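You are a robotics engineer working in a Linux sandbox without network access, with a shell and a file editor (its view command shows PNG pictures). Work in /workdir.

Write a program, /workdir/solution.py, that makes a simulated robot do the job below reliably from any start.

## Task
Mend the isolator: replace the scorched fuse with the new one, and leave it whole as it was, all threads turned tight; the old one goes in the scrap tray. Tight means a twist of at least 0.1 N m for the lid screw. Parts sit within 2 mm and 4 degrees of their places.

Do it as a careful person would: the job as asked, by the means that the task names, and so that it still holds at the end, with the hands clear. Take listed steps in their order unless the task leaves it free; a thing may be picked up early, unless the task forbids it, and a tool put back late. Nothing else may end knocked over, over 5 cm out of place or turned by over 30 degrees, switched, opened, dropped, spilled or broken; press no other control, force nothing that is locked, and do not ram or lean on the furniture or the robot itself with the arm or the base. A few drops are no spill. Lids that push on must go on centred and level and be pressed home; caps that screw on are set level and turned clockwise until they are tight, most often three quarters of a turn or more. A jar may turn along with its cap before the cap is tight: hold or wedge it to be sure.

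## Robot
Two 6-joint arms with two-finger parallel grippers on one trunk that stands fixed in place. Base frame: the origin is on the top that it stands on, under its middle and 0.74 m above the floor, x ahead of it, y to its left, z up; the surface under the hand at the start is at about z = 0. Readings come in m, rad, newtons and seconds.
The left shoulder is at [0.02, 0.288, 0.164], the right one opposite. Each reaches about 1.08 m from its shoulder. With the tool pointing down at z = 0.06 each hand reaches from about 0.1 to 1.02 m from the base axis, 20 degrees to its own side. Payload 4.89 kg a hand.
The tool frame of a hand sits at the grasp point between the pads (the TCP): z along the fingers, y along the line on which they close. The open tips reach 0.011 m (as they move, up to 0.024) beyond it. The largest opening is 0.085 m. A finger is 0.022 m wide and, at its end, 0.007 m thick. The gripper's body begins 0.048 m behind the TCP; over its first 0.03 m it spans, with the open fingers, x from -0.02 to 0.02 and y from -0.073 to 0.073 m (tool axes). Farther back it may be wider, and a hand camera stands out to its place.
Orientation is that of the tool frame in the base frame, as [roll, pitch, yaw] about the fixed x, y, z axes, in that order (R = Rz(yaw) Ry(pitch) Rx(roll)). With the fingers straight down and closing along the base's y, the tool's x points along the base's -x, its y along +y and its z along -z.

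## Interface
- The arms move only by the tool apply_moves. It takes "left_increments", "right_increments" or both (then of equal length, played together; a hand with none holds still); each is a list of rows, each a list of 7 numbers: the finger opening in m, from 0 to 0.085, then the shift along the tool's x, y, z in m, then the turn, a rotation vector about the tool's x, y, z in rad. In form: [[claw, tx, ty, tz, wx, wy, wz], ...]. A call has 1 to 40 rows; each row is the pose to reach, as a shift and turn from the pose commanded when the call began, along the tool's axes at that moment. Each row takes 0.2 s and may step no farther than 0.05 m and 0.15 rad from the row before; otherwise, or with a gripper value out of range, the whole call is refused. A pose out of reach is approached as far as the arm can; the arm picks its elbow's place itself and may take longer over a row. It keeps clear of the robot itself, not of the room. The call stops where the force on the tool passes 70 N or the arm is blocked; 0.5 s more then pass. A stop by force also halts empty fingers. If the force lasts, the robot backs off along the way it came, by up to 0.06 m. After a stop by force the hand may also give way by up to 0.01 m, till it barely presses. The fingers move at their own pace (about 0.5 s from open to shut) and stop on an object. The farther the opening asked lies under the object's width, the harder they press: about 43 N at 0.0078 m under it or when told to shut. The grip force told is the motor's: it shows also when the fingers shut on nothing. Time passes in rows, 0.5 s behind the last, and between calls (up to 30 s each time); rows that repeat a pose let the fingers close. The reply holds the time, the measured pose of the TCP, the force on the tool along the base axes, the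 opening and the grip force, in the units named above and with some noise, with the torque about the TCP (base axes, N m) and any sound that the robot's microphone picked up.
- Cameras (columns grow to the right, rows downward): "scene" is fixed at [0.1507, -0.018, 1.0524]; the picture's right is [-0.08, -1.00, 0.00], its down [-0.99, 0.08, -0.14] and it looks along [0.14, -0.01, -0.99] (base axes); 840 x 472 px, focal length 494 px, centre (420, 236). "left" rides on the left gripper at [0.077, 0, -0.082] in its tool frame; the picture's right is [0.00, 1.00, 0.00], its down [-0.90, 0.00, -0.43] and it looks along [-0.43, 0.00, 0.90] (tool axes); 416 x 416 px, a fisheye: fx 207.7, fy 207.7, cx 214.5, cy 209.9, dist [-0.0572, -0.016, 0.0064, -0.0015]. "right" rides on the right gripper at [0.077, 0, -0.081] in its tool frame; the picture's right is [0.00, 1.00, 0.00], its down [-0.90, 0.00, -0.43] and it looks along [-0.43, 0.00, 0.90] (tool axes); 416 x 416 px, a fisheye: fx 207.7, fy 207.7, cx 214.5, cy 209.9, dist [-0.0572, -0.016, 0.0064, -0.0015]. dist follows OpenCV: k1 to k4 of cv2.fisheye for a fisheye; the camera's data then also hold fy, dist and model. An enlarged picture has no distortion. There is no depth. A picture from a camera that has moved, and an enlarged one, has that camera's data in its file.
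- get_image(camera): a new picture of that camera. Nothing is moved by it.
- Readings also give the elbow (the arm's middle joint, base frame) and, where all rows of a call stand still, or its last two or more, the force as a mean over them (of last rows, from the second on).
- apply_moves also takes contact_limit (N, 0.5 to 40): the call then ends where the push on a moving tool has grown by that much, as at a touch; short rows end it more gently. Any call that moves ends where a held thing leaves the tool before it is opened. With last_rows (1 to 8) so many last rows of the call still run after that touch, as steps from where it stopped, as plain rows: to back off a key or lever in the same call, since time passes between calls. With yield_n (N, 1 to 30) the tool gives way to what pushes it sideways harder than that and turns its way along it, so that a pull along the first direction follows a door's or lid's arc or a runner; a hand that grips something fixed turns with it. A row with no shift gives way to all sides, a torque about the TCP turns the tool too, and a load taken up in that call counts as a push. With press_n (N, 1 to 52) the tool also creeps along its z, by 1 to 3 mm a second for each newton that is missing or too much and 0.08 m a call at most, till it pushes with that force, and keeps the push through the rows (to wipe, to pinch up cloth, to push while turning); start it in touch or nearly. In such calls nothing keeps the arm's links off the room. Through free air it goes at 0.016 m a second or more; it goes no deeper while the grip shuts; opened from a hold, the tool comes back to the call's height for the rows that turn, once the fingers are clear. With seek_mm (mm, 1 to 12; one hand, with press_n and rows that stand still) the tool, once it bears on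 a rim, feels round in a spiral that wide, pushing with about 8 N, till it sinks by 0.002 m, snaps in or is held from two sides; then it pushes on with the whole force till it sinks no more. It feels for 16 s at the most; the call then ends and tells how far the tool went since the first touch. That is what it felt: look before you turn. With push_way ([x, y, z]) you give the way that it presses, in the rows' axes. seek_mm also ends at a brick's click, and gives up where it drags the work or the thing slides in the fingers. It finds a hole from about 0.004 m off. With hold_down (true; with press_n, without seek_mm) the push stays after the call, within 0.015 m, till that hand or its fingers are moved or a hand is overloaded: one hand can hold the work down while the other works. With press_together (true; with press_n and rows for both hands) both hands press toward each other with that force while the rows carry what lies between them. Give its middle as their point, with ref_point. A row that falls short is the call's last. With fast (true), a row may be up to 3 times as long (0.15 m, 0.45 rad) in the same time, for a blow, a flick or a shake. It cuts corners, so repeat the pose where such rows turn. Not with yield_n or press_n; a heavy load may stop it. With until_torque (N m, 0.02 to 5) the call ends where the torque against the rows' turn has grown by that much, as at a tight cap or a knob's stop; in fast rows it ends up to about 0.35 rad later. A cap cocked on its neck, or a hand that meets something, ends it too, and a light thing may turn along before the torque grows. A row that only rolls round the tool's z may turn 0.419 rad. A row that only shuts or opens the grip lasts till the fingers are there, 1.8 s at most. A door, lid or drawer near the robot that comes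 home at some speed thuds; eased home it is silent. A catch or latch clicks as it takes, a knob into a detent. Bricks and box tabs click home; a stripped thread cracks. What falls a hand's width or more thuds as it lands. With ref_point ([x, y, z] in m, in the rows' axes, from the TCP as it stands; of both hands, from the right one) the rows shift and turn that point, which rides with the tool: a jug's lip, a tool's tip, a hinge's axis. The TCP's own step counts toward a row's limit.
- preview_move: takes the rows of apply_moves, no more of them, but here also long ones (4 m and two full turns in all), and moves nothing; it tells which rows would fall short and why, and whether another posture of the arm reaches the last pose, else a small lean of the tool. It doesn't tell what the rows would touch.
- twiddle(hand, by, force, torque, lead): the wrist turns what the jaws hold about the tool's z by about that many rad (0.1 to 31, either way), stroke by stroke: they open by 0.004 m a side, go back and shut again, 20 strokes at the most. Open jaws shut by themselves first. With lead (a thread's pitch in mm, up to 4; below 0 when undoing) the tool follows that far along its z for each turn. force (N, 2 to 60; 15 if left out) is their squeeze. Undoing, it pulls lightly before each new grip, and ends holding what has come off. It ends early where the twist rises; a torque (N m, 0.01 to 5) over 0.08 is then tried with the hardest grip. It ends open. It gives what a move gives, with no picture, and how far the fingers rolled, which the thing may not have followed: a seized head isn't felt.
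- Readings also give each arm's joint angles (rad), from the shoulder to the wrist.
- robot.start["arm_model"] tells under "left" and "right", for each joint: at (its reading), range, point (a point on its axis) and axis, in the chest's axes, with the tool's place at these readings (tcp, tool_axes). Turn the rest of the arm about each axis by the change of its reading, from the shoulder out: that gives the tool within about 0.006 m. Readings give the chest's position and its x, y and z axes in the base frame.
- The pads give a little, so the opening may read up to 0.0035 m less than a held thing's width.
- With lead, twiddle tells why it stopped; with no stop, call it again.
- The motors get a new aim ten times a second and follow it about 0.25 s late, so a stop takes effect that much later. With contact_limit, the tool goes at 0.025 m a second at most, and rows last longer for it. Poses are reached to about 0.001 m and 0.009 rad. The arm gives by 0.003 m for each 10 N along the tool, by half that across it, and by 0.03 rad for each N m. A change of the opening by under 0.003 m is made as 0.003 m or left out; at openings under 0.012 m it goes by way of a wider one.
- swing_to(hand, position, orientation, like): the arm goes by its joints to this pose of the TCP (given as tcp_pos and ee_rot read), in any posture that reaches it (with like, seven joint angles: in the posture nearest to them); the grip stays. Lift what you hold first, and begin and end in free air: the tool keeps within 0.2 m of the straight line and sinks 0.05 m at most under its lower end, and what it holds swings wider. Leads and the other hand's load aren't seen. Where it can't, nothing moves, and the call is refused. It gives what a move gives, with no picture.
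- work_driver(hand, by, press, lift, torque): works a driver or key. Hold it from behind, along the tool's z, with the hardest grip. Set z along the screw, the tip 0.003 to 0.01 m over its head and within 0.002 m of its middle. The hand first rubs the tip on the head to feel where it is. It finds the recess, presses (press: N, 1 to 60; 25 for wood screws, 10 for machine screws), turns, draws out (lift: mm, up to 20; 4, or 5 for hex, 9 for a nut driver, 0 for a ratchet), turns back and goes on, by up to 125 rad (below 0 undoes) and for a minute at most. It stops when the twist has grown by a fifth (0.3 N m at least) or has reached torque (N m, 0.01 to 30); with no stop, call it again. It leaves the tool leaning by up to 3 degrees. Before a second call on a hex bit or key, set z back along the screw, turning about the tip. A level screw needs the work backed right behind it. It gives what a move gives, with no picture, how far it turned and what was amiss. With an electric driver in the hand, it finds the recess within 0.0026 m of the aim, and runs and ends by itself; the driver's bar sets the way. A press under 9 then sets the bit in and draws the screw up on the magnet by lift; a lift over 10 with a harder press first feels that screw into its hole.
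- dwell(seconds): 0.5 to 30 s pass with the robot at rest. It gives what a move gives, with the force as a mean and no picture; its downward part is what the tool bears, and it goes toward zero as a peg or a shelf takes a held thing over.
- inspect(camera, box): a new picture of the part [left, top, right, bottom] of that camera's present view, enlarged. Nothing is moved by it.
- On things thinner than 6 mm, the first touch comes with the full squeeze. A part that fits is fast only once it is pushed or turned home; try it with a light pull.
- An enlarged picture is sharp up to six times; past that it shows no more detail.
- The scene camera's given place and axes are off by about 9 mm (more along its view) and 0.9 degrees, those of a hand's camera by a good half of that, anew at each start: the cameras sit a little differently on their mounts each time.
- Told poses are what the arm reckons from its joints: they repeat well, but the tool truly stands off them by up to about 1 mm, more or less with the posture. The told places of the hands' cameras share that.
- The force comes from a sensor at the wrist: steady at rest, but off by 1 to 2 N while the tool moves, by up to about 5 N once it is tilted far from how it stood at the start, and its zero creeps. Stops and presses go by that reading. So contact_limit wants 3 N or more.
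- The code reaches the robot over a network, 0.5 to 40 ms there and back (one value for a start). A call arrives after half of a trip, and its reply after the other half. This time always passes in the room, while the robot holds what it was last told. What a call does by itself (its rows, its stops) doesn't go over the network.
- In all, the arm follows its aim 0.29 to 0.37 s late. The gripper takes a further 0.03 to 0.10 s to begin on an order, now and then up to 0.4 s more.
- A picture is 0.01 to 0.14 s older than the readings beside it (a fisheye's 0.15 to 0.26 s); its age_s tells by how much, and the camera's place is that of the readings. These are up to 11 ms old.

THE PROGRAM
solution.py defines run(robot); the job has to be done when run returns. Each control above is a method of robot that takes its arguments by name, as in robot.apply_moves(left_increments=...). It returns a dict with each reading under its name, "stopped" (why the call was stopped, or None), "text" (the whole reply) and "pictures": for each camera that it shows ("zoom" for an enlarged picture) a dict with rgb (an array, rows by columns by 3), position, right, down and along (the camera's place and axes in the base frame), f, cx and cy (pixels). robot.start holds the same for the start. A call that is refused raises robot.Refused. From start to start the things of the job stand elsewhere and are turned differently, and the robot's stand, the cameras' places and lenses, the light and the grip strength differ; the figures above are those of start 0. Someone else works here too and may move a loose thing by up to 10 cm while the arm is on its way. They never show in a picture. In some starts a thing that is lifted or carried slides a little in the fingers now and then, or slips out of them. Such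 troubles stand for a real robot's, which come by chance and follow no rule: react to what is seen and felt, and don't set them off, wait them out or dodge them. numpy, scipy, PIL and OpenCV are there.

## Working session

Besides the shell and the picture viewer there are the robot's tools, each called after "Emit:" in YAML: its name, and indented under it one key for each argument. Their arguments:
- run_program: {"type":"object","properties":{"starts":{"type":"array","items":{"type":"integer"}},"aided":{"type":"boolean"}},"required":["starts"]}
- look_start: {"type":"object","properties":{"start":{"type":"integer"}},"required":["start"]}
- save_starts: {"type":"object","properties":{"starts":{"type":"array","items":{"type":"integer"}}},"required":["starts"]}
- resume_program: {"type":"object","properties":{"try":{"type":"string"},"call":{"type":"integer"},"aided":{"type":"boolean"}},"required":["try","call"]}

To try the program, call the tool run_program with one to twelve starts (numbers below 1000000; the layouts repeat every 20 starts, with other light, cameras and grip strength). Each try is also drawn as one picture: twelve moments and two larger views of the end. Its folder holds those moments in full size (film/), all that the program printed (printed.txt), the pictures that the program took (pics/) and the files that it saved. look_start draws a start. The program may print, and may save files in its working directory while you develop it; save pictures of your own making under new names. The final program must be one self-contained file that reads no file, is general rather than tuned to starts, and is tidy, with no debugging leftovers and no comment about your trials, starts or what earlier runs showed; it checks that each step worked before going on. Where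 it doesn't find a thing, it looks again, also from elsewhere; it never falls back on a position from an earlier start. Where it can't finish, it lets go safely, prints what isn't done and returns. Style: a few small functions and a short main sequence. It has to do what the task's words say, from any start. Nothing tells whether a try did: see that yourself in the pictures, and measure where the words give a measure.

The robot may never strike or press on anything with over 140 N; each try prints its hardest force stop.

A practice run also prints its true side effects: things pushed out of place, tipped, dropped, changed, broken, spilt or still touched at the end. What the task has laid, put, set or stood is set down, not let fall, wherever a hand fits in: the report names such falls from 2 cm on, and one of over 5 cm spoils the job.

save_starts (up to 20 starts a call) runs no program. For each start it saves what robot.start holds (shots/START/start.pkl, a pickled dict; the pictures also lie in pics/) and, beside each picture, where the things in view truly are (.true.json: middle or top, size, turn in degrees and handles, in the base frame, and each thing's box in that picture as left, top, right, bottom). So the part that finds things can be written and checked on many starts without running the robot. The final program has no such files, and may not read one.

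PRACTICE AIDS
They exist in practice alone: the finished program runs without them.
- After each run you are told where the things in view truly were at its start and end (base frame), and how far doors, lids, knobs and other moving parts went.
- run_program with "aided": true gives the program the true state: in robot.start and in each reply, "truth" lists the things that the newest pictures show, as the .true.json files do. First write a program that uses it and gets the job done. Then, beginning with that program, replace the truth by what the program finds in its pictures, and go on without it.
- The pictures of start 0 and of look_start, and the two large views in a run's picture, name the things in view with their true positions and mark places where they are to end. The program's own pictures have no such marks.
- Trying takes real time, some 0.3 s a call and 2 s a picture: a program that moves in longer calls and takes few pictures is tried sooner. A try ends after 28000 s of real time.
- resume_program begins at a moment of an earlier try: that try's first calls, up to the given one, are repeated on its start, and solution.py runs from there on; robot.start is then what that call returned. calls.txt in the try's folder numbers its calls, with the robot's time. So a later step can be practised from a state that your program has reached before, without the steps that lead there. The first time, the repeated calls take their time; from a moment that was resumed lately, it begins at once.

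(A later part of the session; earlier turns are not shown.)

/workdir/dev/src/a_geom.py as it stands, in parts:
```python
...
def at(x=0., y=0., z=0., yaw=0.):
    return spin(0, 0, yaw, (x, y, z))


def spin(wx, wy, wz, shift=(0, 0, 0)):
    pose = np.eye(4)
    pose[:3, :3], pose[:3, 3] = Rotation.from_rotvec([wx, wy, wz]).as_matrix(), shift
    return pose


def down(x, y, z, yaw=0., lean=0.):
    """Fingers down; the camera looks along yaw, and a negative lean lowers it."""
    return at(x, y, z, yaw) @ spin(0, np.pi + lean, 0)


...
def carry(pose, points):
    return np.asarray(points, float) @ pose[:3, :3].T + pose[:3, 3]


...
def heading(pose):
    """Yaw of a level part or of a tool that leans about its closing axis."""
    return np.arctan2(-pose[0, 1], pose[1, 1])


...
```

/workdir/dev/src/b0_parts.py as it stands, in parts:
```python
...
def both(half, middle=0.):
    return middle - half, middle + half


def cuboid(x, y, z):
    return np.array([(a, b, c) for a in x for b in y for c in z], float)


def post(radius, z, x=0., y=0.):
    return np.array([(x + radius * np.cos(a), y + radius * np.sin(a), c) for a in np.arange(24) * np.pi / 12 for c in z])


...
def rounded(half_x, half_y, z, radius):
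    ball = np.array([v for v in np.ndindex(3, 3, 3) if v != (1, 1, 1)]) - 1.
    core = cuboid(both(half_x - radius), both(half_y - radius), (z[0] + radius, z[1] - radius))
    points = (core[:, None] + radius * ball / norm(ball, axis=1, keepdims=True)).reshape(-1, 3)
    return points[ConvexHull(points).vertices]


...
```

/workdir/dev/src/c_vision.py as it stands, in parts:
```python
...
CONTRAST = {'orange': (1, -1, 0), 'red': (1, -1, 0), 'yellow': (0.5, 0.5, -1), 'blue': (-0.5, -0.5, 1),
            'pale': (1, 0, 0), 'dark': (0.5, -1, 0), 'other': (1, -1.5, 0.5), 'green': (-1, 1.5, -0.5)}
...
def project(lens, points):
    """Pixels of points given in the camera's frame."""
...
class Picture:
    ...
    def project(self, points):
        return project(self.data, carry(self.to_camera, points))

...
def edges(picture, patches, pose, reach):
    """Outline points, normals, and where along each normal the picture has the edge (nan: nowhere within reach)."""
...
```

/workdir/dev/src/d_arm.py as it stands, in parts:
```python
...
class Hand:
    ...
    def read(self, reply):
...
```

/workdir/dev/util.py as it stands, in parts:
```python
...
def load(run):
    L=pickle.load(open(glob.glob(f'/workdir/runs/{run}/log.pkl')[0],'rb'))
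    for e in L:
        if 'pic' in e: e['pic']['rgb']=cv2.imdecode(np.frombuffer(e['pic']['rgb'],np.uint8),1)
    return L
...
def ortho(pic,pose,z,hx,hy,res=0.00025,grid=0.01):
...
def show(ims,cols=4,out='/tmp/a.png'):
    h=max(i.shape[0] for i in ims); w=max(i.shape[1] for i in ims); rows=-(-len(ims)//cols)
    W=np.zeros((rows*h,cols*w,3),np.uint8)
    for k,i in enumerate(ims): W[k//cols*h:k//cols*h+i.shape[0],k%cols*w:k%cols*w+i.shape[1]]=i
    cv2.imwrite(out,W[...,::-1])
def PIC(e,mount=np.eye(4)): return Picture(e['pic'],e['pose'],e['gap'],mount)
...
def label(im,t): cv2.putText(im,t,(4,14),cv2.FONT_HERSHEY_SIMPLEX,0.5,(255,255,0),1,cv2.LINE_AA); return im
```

Emit:
resume_program:
  try: "021_start0"
  call: 73
  aided: true

```text
start 0: the program ran to its end; ended at 260 s after 85 calls; force stops 0; side effects: none; picture: runs/024_start0/film.png
truly, at the start (base frame, m): isolator middle [0.219, -0.066, 0.026], turned -84.0 degrees; isolator lid middle [0.225, -0.065, 0.059], turned -84.0 degrees; new fuse middle [0.46, -0.15, 0.011], turned -80.0 degrees; lid screw middle [0.216, 0.023, 0.049], turned -84.0 degrees; lid screw middle [0.235, -0.152, 0.049], turned -84.0 degrees; orange service plug middle [0.231, -0.113, 0.057], turned -84.0 degrees; scrap top [0.37, 0.185, 0.004], turned -88.0 degrees; electric cross screwdriver middle [0.434, -0.406, 0.159], turned -72.0 degrees; way bar (green end pushed in: it drives in; red: o middle [0.429, -0.407, 0.108], slid to 0.005 (shut -0.005, open 0.005); leaflet middle [0.692, -0.159, 0.133], turned -90.0 degrees; electric cross screwdriver shaft middle [0.435, -0.406, 0.055], turned to -0.0 degrees (shut 0.0, open 360.0); tool block middle [0.435, -0.405, 0.035], turned -72.0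 degrees; fuse rest middle [0.4, -0.255, 0.009], turned -87.0 degrees; scrap tray middle [0.37, 0.185, 0.011], turned -88.0 degrees; screw stand middle [0.315, -0.255, 0.009], turned -92.0 degrees
truly, at the end (base frame, m): isolator middle [0.219, -0.066, 0.026], turned -84.0 degrees; isolator lid middle [0.225, -0.066, 0.059], turned -84.0 degrees; new fuse middle [0.46, -0.15, 0.011], turned -80.0 degrees; lid screw middle [0.216, 0.023, 0.053], turned -57.0 degrees; lid screw middle [0.235, -0.152, 0.053], turned -167.0 degrees; orange service plug middle [0.36, 0.03, 0.027], turned -84.0 degrees; scrap top [0.37, 0.185, 0.004], turned -88.0 degrees; screw stand middle [0.315, -0.255, 0.009], turned -92.0 degrees; fuse rest middle [0.4, -0.255, 0.009], turned -87.0 degrees; scrap tray middle [0.37, 0.185, 0.011], turned -88.0 degrees; electric cross screwdriver middle [0.438, -0.407, 0.159], turned -68.0 degrees; electric cross screwdriver shaft middle [0.434, -0.406, 0.055], turned to 5823.0 degrees (shut 0.0, open 360.0); tool block middle [0.434, -0.405, 0.035], turned -72.0 degrees
truly, parts that move: way bar (green end pushed in: it drives in; red: o slides from -5 (shut) to 5 (open) mm: 5 at the start, -5 to 5 on the way, -5 at the end; electric cross screwdriver shaft turns from 0 (shut) to 360 (open) degrees: -0 at the start, -0 to 5823 on the way, 5823 at the end
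6.2] [-0.14 -0.19 -0.11] 178.7
      T [('lid screw', [0.216, 0.023, 0.053], -25.0, 0, None), ('lid screw', [0.235, -0.153, 0.053], 171.0, 0, None)]
   [38 t190] stopped in row 6 (right hand): CONTACT; the commanded pose now lies on the row's line, as far along as the tool got
in           [38 t190] r p[ 0.4351 -0.4057  0.2543] F[-1.3 -0.4 -3.5] M[-0.07 -0.18  0.04] gap 0.042
      T [('electric cro', [0.438, -0.407, 0.159], -68.0, 2, None), ('electric cro', [0.434, -0.406, 0.055], None, None, 5823.0), ('tool block', [0.434, -0.405, 0.035], -72.0, 0, None)]
grip         [50 t206] r p[ 0.224  -0.0553  0.0813] F[ 0.2 -0.6 -0.3] M[ 0.13 -0.29  0.  ] gap 0.012
lift         [51 t208] r p[ 0.2236 -0.0559  0.1003] F[-0.6 -0.2 -1.8] M[ 0.02 -0.1  -0.02] gap 0.012
      T [('isolator lid', [0.225, -0.065, 0.139], -84.0, 0, None), ('lid screw', [0.217, 0.023, 0.13], -25.0, 0, None), ('lid screw', [0.235, -0.152, 0.129], 170.0, 0, None)]
   [57 t217] stopped in row 7 (right hand): CONTACT; the commanded pose now lies on the row's line, as far along as the tool got
set          [57 t217] r p[0.4988 0.0398 0.0352] F[-1.9 -0.1  0.9] M[ 0.04 -0.1   0.02] gap 0.012
      T [('isolator lid', [0.5, 0.03, 0.013], -84.0, 0, None), ('lid screw', [0.491, 0.119, 0.011], -26.0, 0, None), ('lid screw', [0.509, -0.057, 0.011], 169.0, 0, None)]
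      T [('isolator', [0.219, -0.066, 0.026], -84.0, 0, None), ('yellow fuse ', [0.222, -0.035, 0.037], -84.0, 0, None), ('isolator lid', [0.5, 0.03, 0.013], -84.0, 0, None), ('new fuse', [0.46, -0.15, 0.011], -80.0, 0, None), ('fuse rest', [0.4, -0.255, 0.009], -87.0, 0, None)]
grip         [75 t247] r p[0.4987 0.0401 0.0346] F[-0.9 -0.1 -0.7] M[-0.1  -0.09 -0.02] gap 0.012
      T [('isolator lid', [0.5, 0.029, 0.133], -84.0, 0, None), ('lid screw', [0.491, 0.118, 0.123], -26.0, 0, None), ('lid screw', [0.508, -0.058, 0.123], 169.0, 0, None)]
      T [('isolator lid', [0.225, -0.066, 0.075], -84.0, 0, None), ('lid screw', [0.216, 0.023, 0.065], -26.0, 0, None), ('lid screw', [0.234, -0.153, 0.065], 169.0, 0, None)]
   [82 t257] stopped in row 7 (right hand): CONTACT; the commanded pose now lies on the row's line, as far along as the tool got
set          [82 t257] r p[ 0.2246 -0.0555  0.0824] F[-0.6  2.1 -2.4] M[ 0.2  -0.12  0.  ] gap 0.012
[ 0.2243 -0.0557  0.081 ]
      T [('isolator lid', [0.225, -0.066, 0.059], -84.0, 0, None), ('lid screw', [0.216, 0.023, 0.053], -57.0, 0, None), ('lid screw', [0.235, -0.152, 0.053], -167.0, 0, None)]
```

```bash
cd /workdir; head -32 runs/024_start0/printed.txt | cut -c1-200; cd dev; python3 - <<'EOF'
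exec(open('util.py').read())
L=load('024_start0')
ims=[label(cv2.resize(e['pic']['rgb'],(400,400)),f"{i} {e['tag']}") for i,e in enumerate(L)]
show(ims,5)
EOF
```

```text
   [5 t149] stopped in row 4 (right hand): CONTACT; the commanded pose now lies on the row's line, as far along as the tool got
lid touch [ 0.5177 -0.0183  1.0272] [-0.5  0.8 -2.1] [-0.17 -0.09 -0.08]
   settle [-1.4896 -0.1555  2.9317]
   [9 t152] stopped in row 4 (right hand): CONTACT; the commanded pose now lies on the row's line, as far along as the tool got
touch [-0.9173  0.0552 -0.5705] [-0.2  1.5 -3.4] [-0.18 -0.1  -0.1 ]
   press [ 1.0811  0.2012 -1.4728] [-0.7  1.   8.9] [-0.26 -0.03 -0.12] 153.7
   press [1.2056 0.291  0.5317] [0.5 0.1 9.1] [-0.33 -0.23 -0.11] 155.2
   press [0.9069 0.5449 1.8359] [1.9 0.4 7.5] [-0.14 -0.17 -0.07] 156.7
   press [0.0831 0.4605 1.5362] [1.2 0.8 6.6] [-0.12 -0.33 -0.1 ] 158.2
   press [1.011  0.347  1.5503] [2.  1.5 7.4] [-0.14 -0.51 -0.12] 159.7
      T [('lid screw', [0.216, 0.023, 0.049], -84.0, 0, None), ('lid screw', [0.235, -0.153, 0.053], 171.0, 0, None)]
   [20 t167] stopped in row 4 (right hand): CONTACT; the commanded pose now lies on the row's line, as far along as the tool got
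lid touch [1.2756 0.6587 0.9289] [-0.4  0.7 -2. ] [-0.1  -0.05 -0.07]
   settle [-1.2072  0.3239  4.3293]
   [24 t171] stopped in row 4 (right hand): CONTACT; the commanded pose now lies on the row's line, as far along as the tool got
touch [-0.1377  0.1386 -0.7728] [ 0.4  0.8 -2.4] [-0.1  -0.12 -0.08]
   press [ 1.245   0.0473 -2.8699] [0.8 2.2 4.3] [-0.02 -0.29 -0.1 ] 172.4
   press [ 1.3385  0.2708 -1.0663] [ 0.7  0.8 10.2] [-0.25 -0.23 -0.11] 174.1
   press [1.1198 0.5628 1.1311] [-0.1  1.1  9.7] [-0.2  -0.2  -0.11] 175.6
   press [1.0591 0.5895 1.0292] [0.3 0.7 6.3] [-0.17 -0.21 -0.1 ] 177.2
   press [0.9482 0.4467 1.1289] [0.  1.1 6.2] [-0.14 -0.19 -0.11] 178.7
      T [('lid screw', [0.216, 0.023, 0.053], -25.0, 0, None), ('lid screw', [0.235, -0.153, 0.053], 171.0, 0, None)]
   [38 t190] stopped in row 6 (right hand): CONTACT; the commanded pose now lies on the row's line, as far along as the tool got
in           [38 t190] r p[ 0.4351 -0.4057  0.2543] F[-1.3 -0.4 -3.5] M[-0.07 -0.18  0.04] gap 0.042
      T [('electric cro', [0.438, -0.407, 0.159], -68.0, 2, None), ('electric cro', [0.434, -0.406, 0.055], None, None, 5823.0), ('tool block', [0.434, -0.405, 0.035], -72.0, 0, None)]
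grip         [50 t206] r p[ 0.224  -0.0553  0.0813] F[ 0.2 -0.6 -0.3] M[ 0.13 -0.29  0.  ] gap 0.012
lift         [51 t208] r p[ 0.2236 -0.0559  0.1003] F[-0.6 -0.2 -1.8] M[ 0.02 -0.1  -0.02] gap 0.012
      T [('isolator lid', [0.225, -0.065, 0.139], -84.0, 0, None), ('lid screw', [0.217, 0.023, 0.13], -25.0, 0, None), ('lid screw', [0.235, -0.152, 0.129], 170.0, 0, None)]
   [57 t217] stopped in row 7 (right hand): CONTACT; the commanded pose now lies on the row's line, as far along as the tool got
set          [57 t217] r p[0.4988 0.0398 0.0352] F[-1.9 -0.1  0.9] M[ 0.04 -0.1   0.02] gap 0.012
      T [('isolator lid', [0.5, 0.03, 0.013], -84.0, 0, None), ('lid screw', [0.491, 0.119, 0.011], -26.0, 0, None), ('lid screw', [0.509, -0.057, 0.011], 169.0, 0, None)]
      T [('isolator', [0.219, -0.066, 0.026], -84.0, 0, None), ('yellow fuse ', [0.222, -0.035, 0.037], -84.0, 0, None), ('isolator lid', [0.5, 0.03, 0.013], -84.0, 0, None), ('new fuse', [0.46, -0.15
```

View /tmp/a.png

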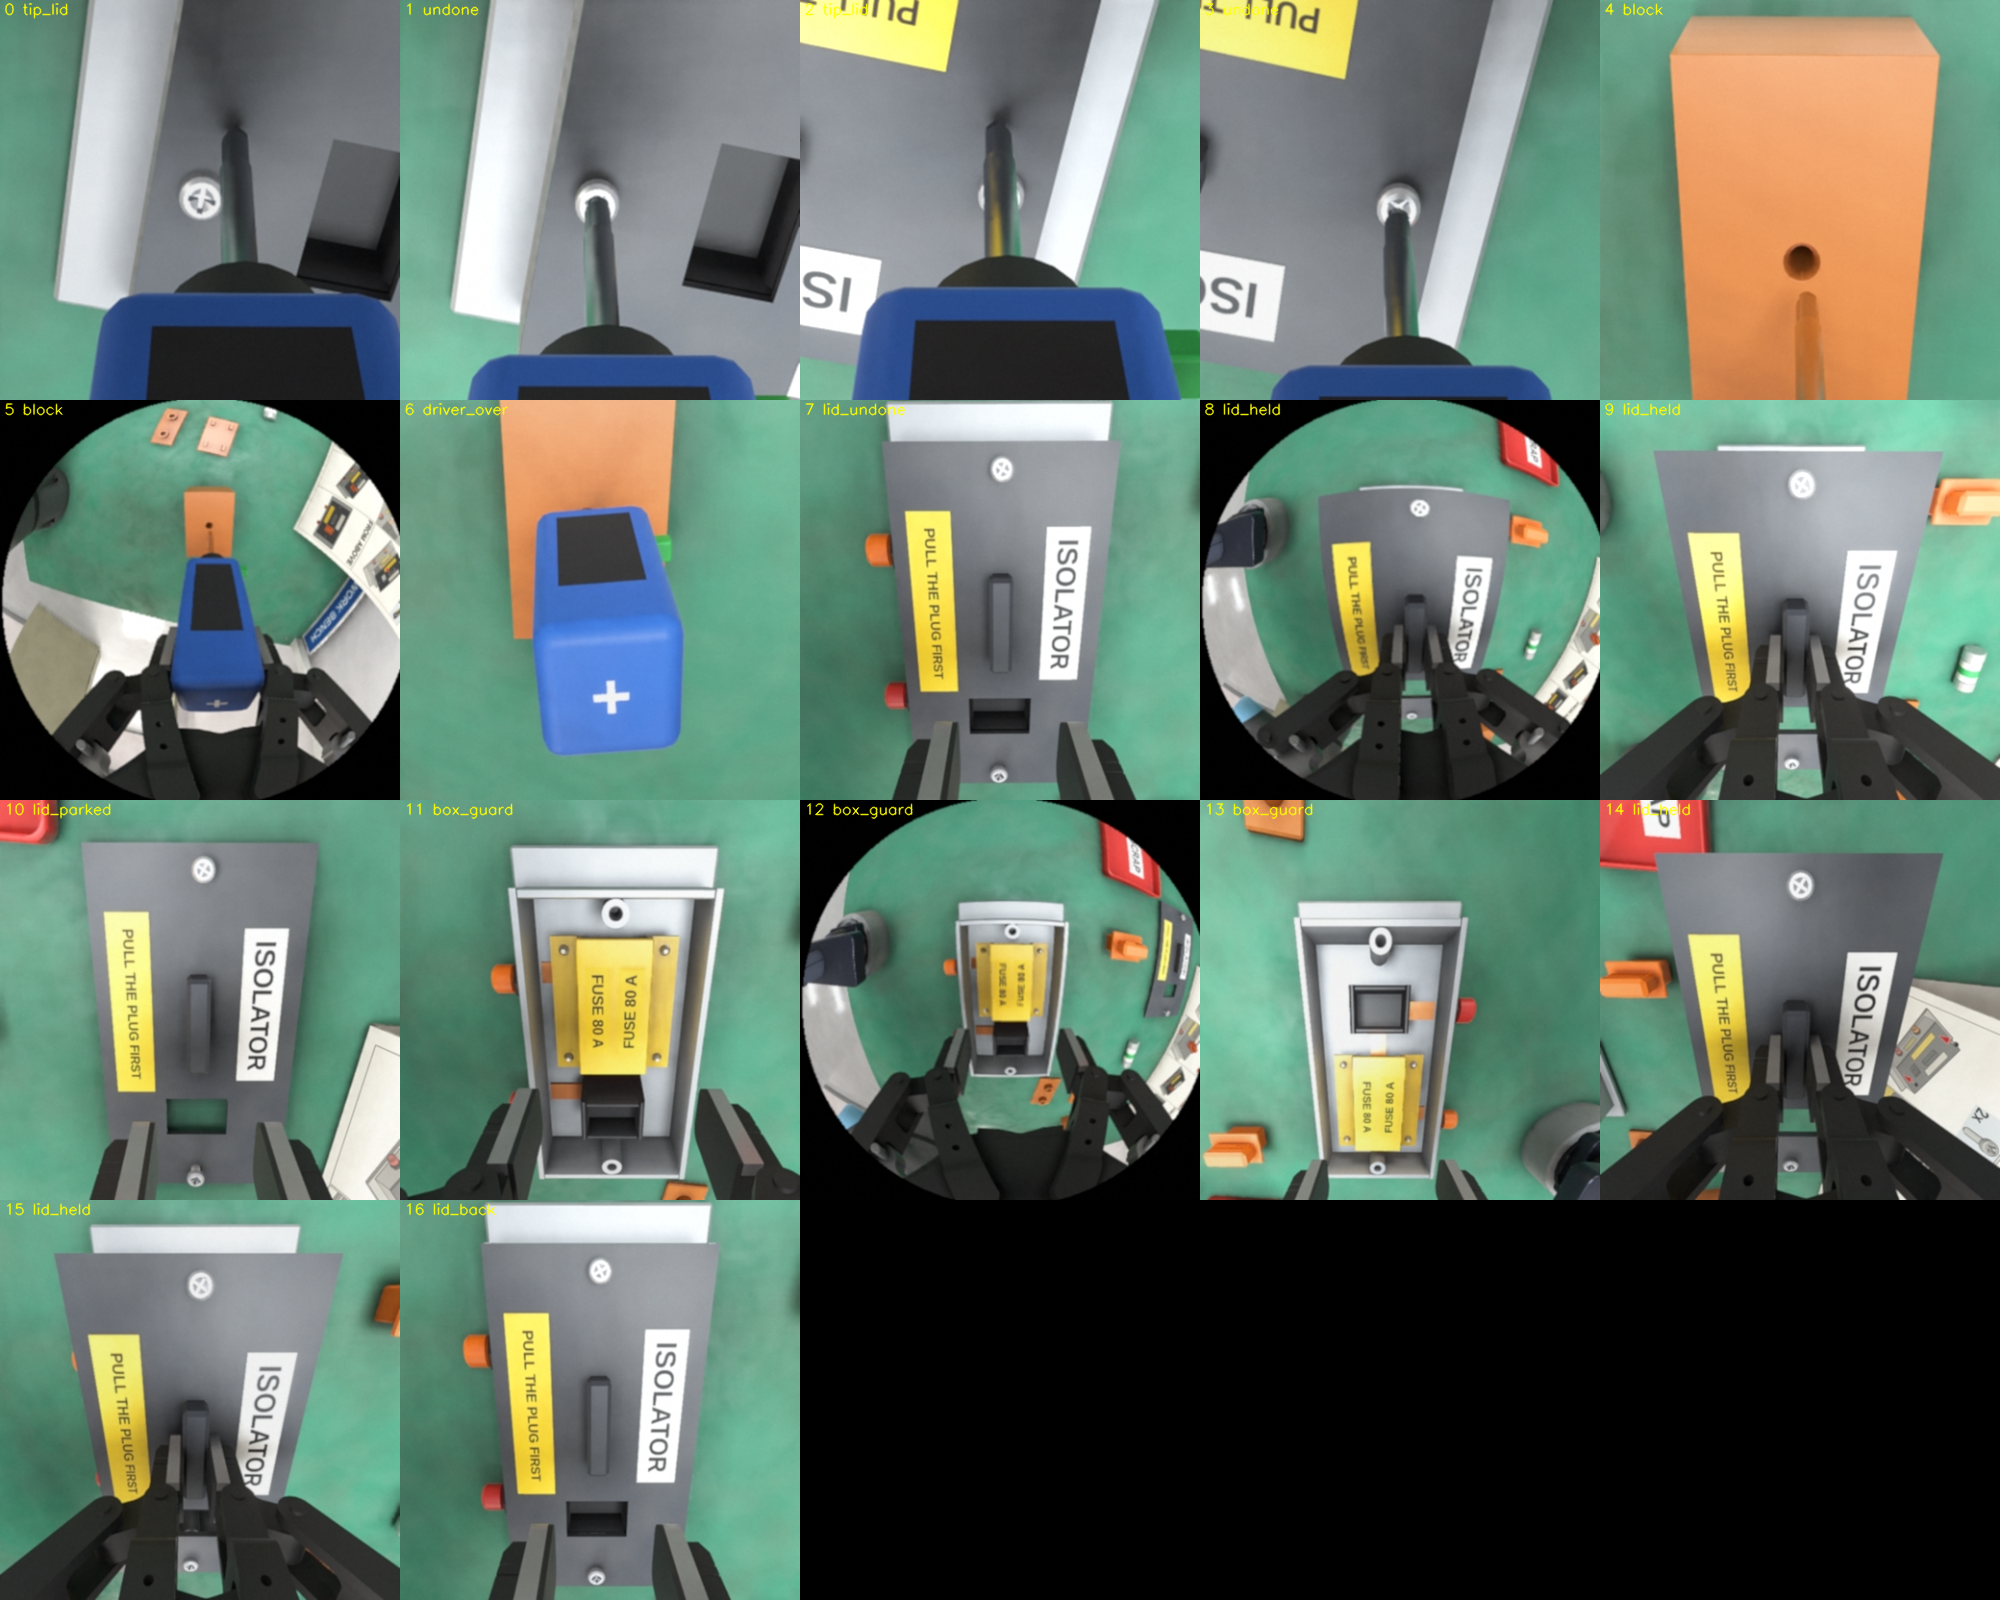

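```bash
cd /workdir/dev; python3 - <<'EOF'
exec(open('util.py').read())
L=load('024_start0'); B=at(0.2254,-0.0656,0,np.radians(-83.776))
P=[PIC(e,e['mount']) for e in L]
ims=[label(ortho(P[i],B,z,0.13,0.07,0.0003),f'{i} z{z}') for i,z in ((11,0.052),(13,0.052),(11,0.004),(13,0.004),(11,0.044),(11,0.033))]
show(ims,2)
print([ (t['name'],t.get('size'),t.get('foot_top_z')) for t in L[11]['truth']])
EOF
```

```text
[('isolator', [0.244, 0.137, 0.052], [0.0, 0.052]), ('yellow fuse guard', [0.088, 0.076, 0.014], [0.03, 0.044]), ('isolator lid', [0.2, 0.11, 0.026], [0.0, 0.026]), ('new fuse', [0.058, 0.022, 0.022], [0.0, 0.022]), ('lid screw', [0.011, 0.011, 0.022], [0.0, 0.022]), ('lid screw', [0.011, 0.011, 0.022], [0.0, 0.022]), ('orange service plug', [0.034, 0.048, 0.054], [0.0, 0.054]), ('scrap', [0.124, 0.094], None), ('screw stand', [0.08, 0.04, 0.017], [0.0, 0.017]), ('scrap tray', [0.13, 0.1, 0.022], [0.0, 0.022]), ('fuse rest', [0.076, 0.052, 0.017], [0.0, 0.017]), ('electric cross screwdriver', [0.042, 0.042, 0.134], [0.091, 0.227]), ('way bar (green end pushed in: it drives in; red: o', None, None), ('electric cross screwdriver shaft', None, None), ('tool block', [0.105, 0.07, 0.07], [0.0, 0.07])]
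```

View /tmp/a.png

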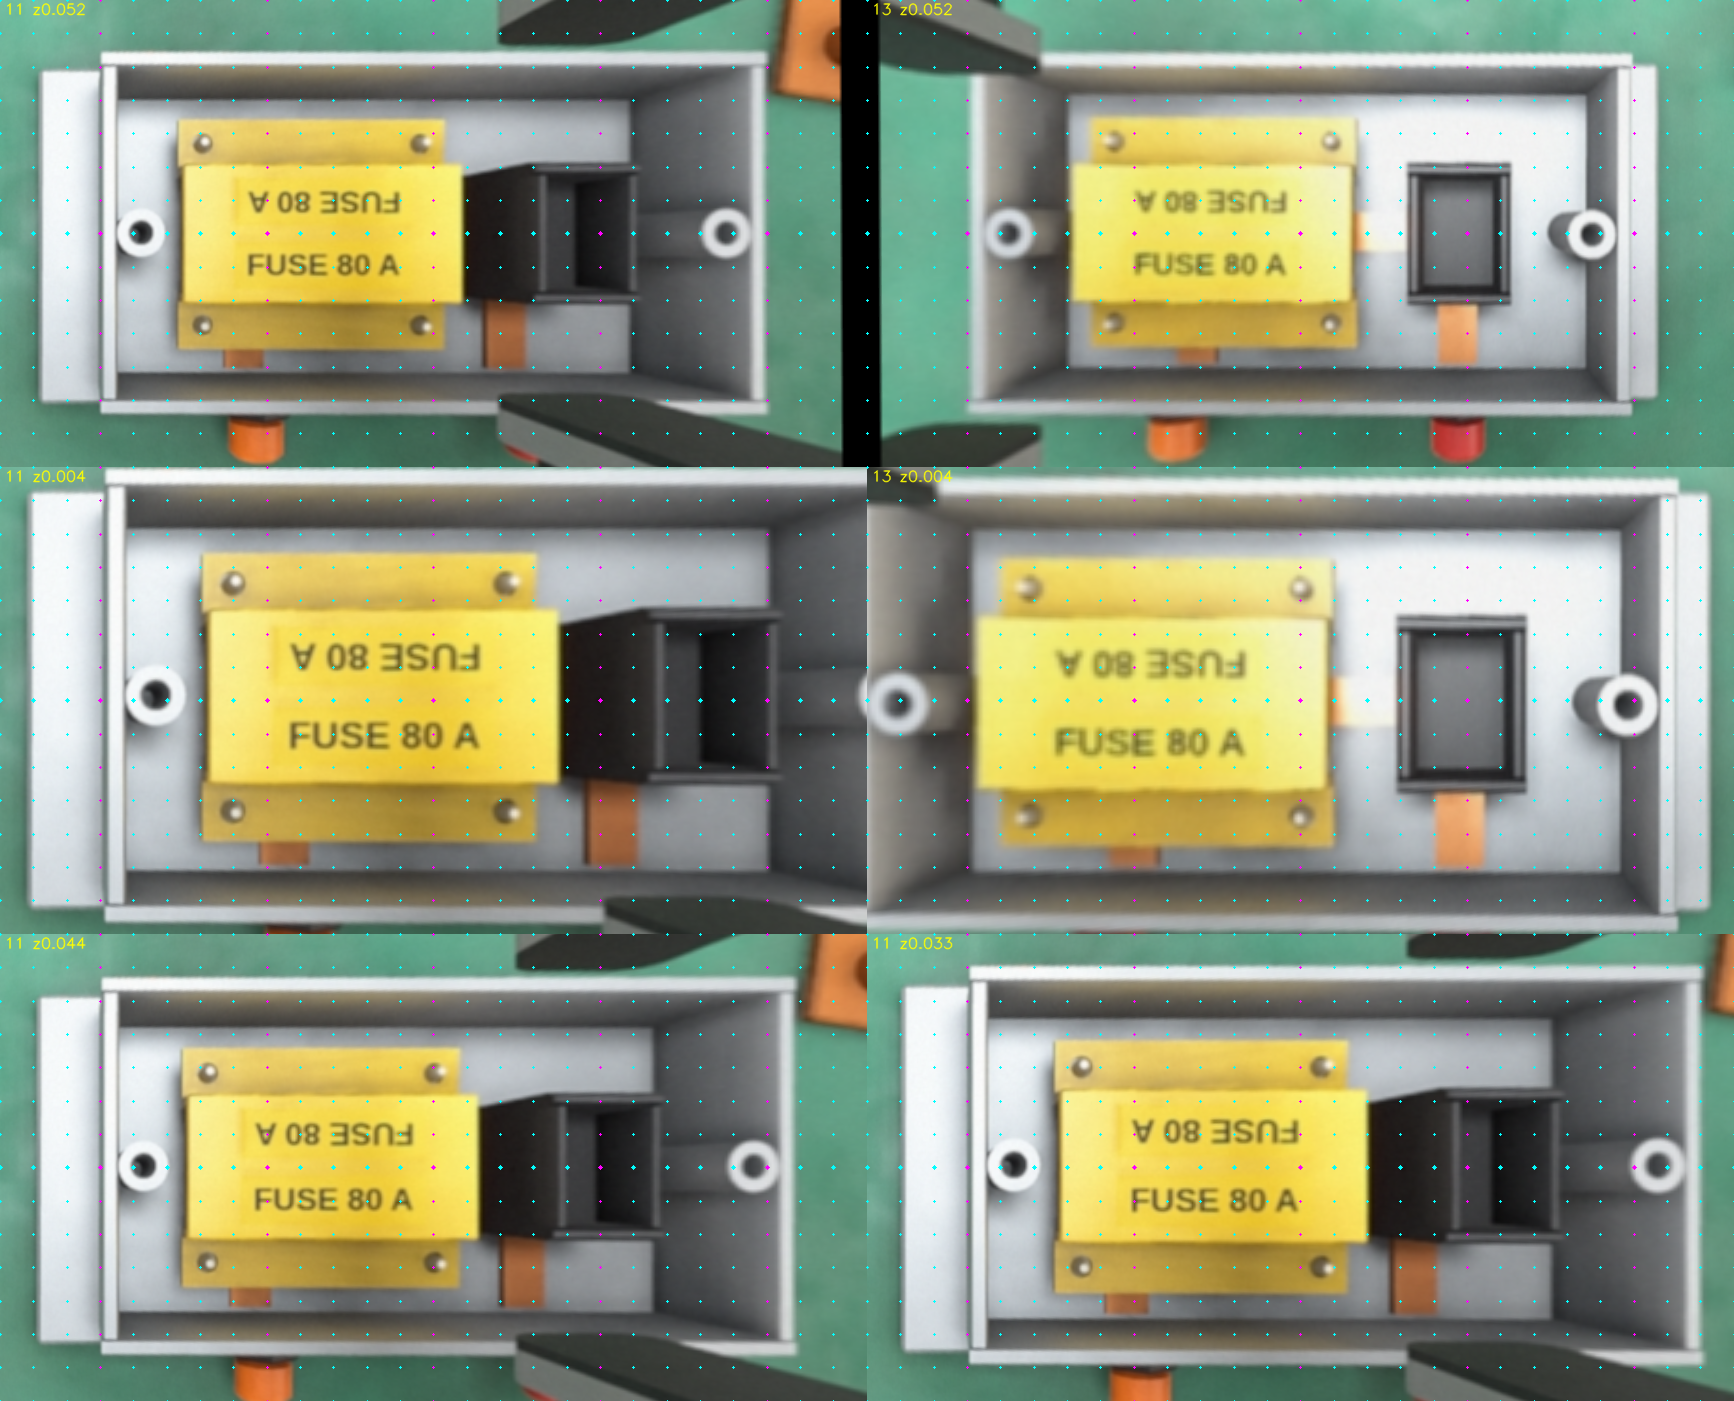

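```bash
cd /workdir/dev; python3 - <<'EOF'
exec(open('util.py').read())
L=load('021_start0'); B=at(0.2254,-0.0656,0,np.radians(-83.776))
print([(i,e['tag']) for i,e in enumerate(L)])
P=[PIC(e,e['mount']) for e in L]
def wire(p,patches,pose,k=1.2):
    im=cv2.resize(p.data['rgb'],(500,500),interpolation=cv2.INTER_CUBIC); k=500/p.rgb.shape[0]
    for c,pts in patches:
        h=cv2.convexHull((((p.project(carry(pose,pts))+.5)*k-.5)*8).astype(np.int32)); cv2.polylines(im,[h],True,(255,0,255),1,cv2.LINE_AA,3)
    return im
plug=[('orange',cuboid(both(.011),both(.018),(0,.025))),('orange', cuboid(both(0.017), both(0.024), (0.025, 0.028))), ('orange', rounded(0.008, 0.023, (0.025, 0.054), 0.003))]
ims=[]
for i,e in enumerate(L):
    if e['tag']=='plug_table': ims.append(wire(P[i],plug,at(0.36,0.03,0,heading(B))))
    if e['tag']=='plug_over': ims.append(wire(P[i],plug,B@at(0.048,0,0.03)))
    if e['tag']=='plug_held': ims.append(wire(P[i],plug,e['pose']@inv(down(0,0,0.058,np.pi/2))))
hold=np.array([[-0.9654, -0.002 , -0.2609,  0.0509],[-0.003 ,  1.    ,  0.0035, -0.0006],[ 0.2609,  0.0041, -0.9653,  0.1879],[0,0,0,1]])
drv=[('black',post(0.0032,(0.012,0.09))),('black',post(0.0025,(0.003,0.012))),('black',post(0.015,(0.086,0.112))),('blue', rounded(0.021, 0.021, (0.112, 0.22), 0.005)),('black',cuboid([0.021],both(0.014),(0.12,0.19)))]
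for i,e in enumerate(L):
    if e['tag'] in('driver_held','driver_tip'): ims.append(wire(P[i],drv,e['pose']@hold))
    if e['tag']=='driver_over': ims.append(wire(P[i],drv,at(0.435,-0.405,0.006,np.radians(-72))@spin(0,0,0)))
show(ims,4)
EOF
```

```text
[(0, 'survey'), (1, 'survey'), (2, 'survey'), (3, 'cal'), (4, 'cal'), (5, 'cal'), (6, 'cal'), (7, 'plug_over'), (8, 'plug_held'), (9, 'plug_held'), (10, 'plug_table'), (11, 'plug_table'), (12, 'plug_table'), (13, 'plug_hole'), (14, 'driver_over'), (15, 'driver_held'), (16, 'driver_tip'), (17, 'driver_held'), (18, 'driver_held')]
```

View /tmp/a.png

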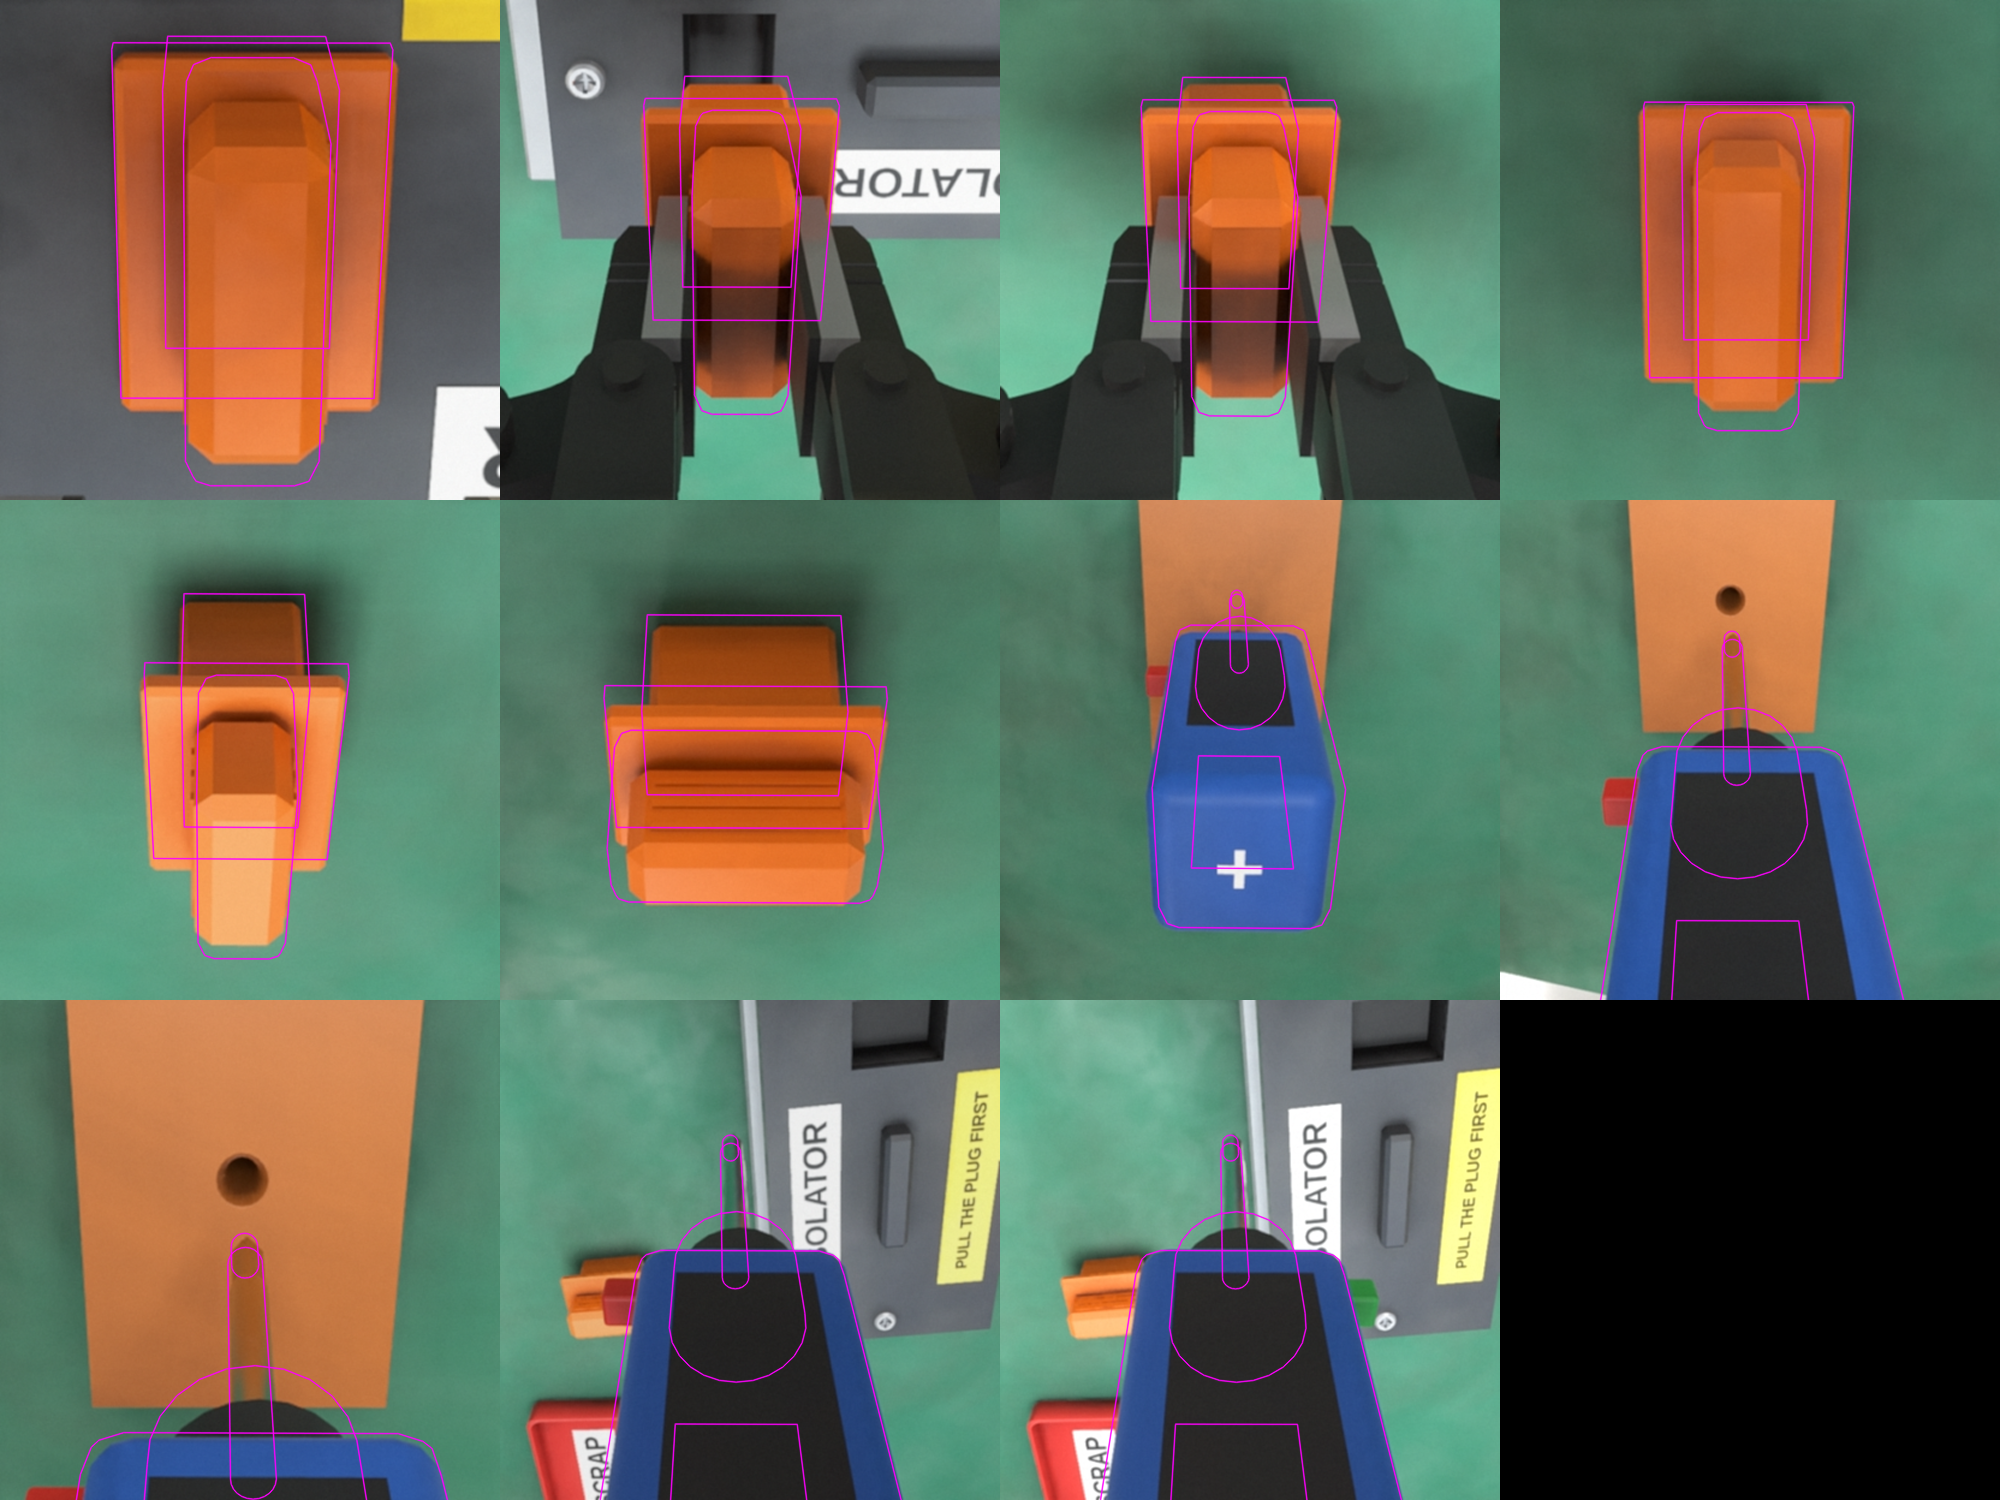

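```bash
cd /workdir/dev; cat >> util.py <<'EOF'
def wire(p,patches,pose,size=500):
    im=cv2.resize(p.data['rgb'],(size,size),interpolation=cv2.INTER_CUBIC); k=size/p.rgb.shape[0]
    for c,pts in patches:
        h=cv2.convexHull((((p.project(carry(pose,pts))+.5)*k-.5)*8).astype(np.int32)); cv2.polylines(im,[h],True,(255,0,255),1,cv2.LINE_AA,3)
    return im
def dimfit(make,n0,views,steps,rounds=((8,3),(5,3),(3,3),(2.5,3))):
    """make(n)->patches; views: list of (pic, n->pose). Gauss-Newton on support distances."""
    n=np.array(n0,float); steps=np.array(steps,float)
    for reach,its in rounds:
        M=[]
        for p,pl in views:
            pa=make(n); ms=[]
            hull=[p.project(carry(pl(n),q)) for _,q in pa]
            rim,nr,g=edges(p,pa,pl(n),reach); ok=np.isfinite(g); rim,nr,g=rim[ok],nr[ok],g[ok]
            u=p.project(carry(pl(n),rim)); d=np.array([np.abs((h@nr.T).max(0)-(u*nr).sum(1))+ 99*np.array([abs(cv2.pointPolygonTest(cv2.convexHull(h.astype(np.float32)),(float(a),float(b)),True))>1.5 for a,b in u]) for h in hull])
            idx=d.argmin(0); M.append((u,nr,g,idx))
        def sd(h,u):
            H=cv2.convexHull(h.astype(np.float32))[:,0].astype(float); e=np.roll(H,-1,0)-H; N=e[:,::-1]*[1,-1]/(norm(e,axis=1,keepdims=True)+1e-9)
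            return ((u[:,None]-H)*N).sum(-1).max(1)
        def err(v):
            out=[]; pa=make(v)
            for (p,pl),(u,nr,g,idx) in zip(views,M):
                e=u+nr*(g-(u*nr).sum(1))[:,None]; r=np.zeros(len(u))
                for k,(_,q) in enumerate(pa):
                    if (idx==k).any(): r[idx==k]=sd(p.project(carry(pl(v),q)),e[idx==k])
                out.append(r/(1+(r/(reach/3))**2)**.5)
            return np.r_[np.concatenate(out),(v-n0)/steps*0.1]
        for _ in range(its):
            e0=err(n); J=np.array([(err(n+np.eye(len(n))[i]*steps[i]*0.2)-err(n-np.eye(len(n))[i]*steps[i]*0.2))/0.4 for i in range(len(n))]).T
            n=n-steps*np.linalg.lstsq(J,e0,rcond=None)[0]
    print('median',np.median(np.abs(err(n))),len(e0)); return n
EOF
python3 - <<'EOF'
exec(open('util.py').read())
L=load('021_start0'); B=at(0.2254,-0.0656,0,np.radians(-83.776))
P=[PIC(e,e['mount']) for e in L]
def plug(n): return [('orange',rounded(n[0],n[1],(0,.03),n[2])),('orange', rounded(0.017, 0.024, (n[3], n[4]),0.001)), ('orange', rounded(0.008, n[5], (0.027, 0.054), n[6]))]
T=lambda n: at(0.36+n[7],0.03+n[8],0,heading(B)+n[9])
H=lambda n: B@at(0.048+n[10],n[11],0.03,n[12])
G=lambda i: (lambda n: L[i]['pose']@at(n[13],n[14],n[15])@inv(down(0,0,0.058,np.pi/2)))
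views=[(P[i],T) for i in (10,11,12)]+[(P[7],H),(P[8],G(8)),(P[9],G(9))]
n=dimfit(plug,[.011,.018,.002,.027,.031,.02,.006]+[0]*9,views,[.001]*9+[.02,.001,.001,.02,.001,.001,.001]); print(n*1e3)
ims=[wire(p,plug(n),pl(n)) for p,pl in views]
hold=np.array([[-0.9654, -0.002 , -0.2609,  0.0509],[-0.003 ,  1.    ,  0.0035, -0.0006],[ 0.2609,  0.0041, -0.9653,  0.1879],[0,0,0,1]])
CONTRAST['black']=(-0.2,-0.2,-0.6)
def drv(n): return [('blue', rounded(0.021, 0.021, (n[0], 0.22), n[1])),('black',cuboid([-0.021-n[8]],both(n[2]),(n[3],n[4])))]
L2=load('024_start0'); P2=[PIC(e,e['mount']) for e in L2]
def free(base,k): return lambda n: base@at(z=0.16)@spin(*n[k+3:k+6],n[k:k+3]*[1,1,0 if k!=9 else 1])@at(z=-0.16)
D=at(0.435,-0.405,0.006,np.radians(-72))
views=[(P[i],free(L[i]['pose']@hold,9)) for i in (15,16,17,18)]+[(P2[5],free(L2[5]['pose']@hold,9))]+[(P[14],free(D,15)),(P2[6],free(D@spin(0,0,0.07,(0.002,0.003,0)),21))]
n=dimfit(drv,[.112,.005,.014,.118,.17,0,0,0,0]+[0]*18,views,[.001]*9+([.001]*3+[.01]*3)*3,rounds=((14,3),(10,3),(8,3),(5,3),(3,3),(2.5,3))); print(n*1e3)
ims+=[wire(p,drv(n),pl(n)) for p,pl in views[1:]]
show(ims,4)
EOF
```

```text
median 0.31196543836113094 685
[11.124  18.0083  3.7833 27.3237 31.7545 19.6833  3.0272 -0.1357 -0.6706 -0.9314 -0.328   0.292  -0.1087 -0.598   0.0359  1.2896]
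median 0.28374538538774924 807
[113.449    6.0082  13.8228 111.5135 178.3548   0.      -0.       0.      -4.6471  -0.7099  -0.1296  -0.899    1.604    8.7044 -65.99     1.4855  -1.3381  -0.       5.7745   3.1152  -5.3423   2.0748
  -1.0987   0.     -27.0421  31.1584 -10.5765]
```

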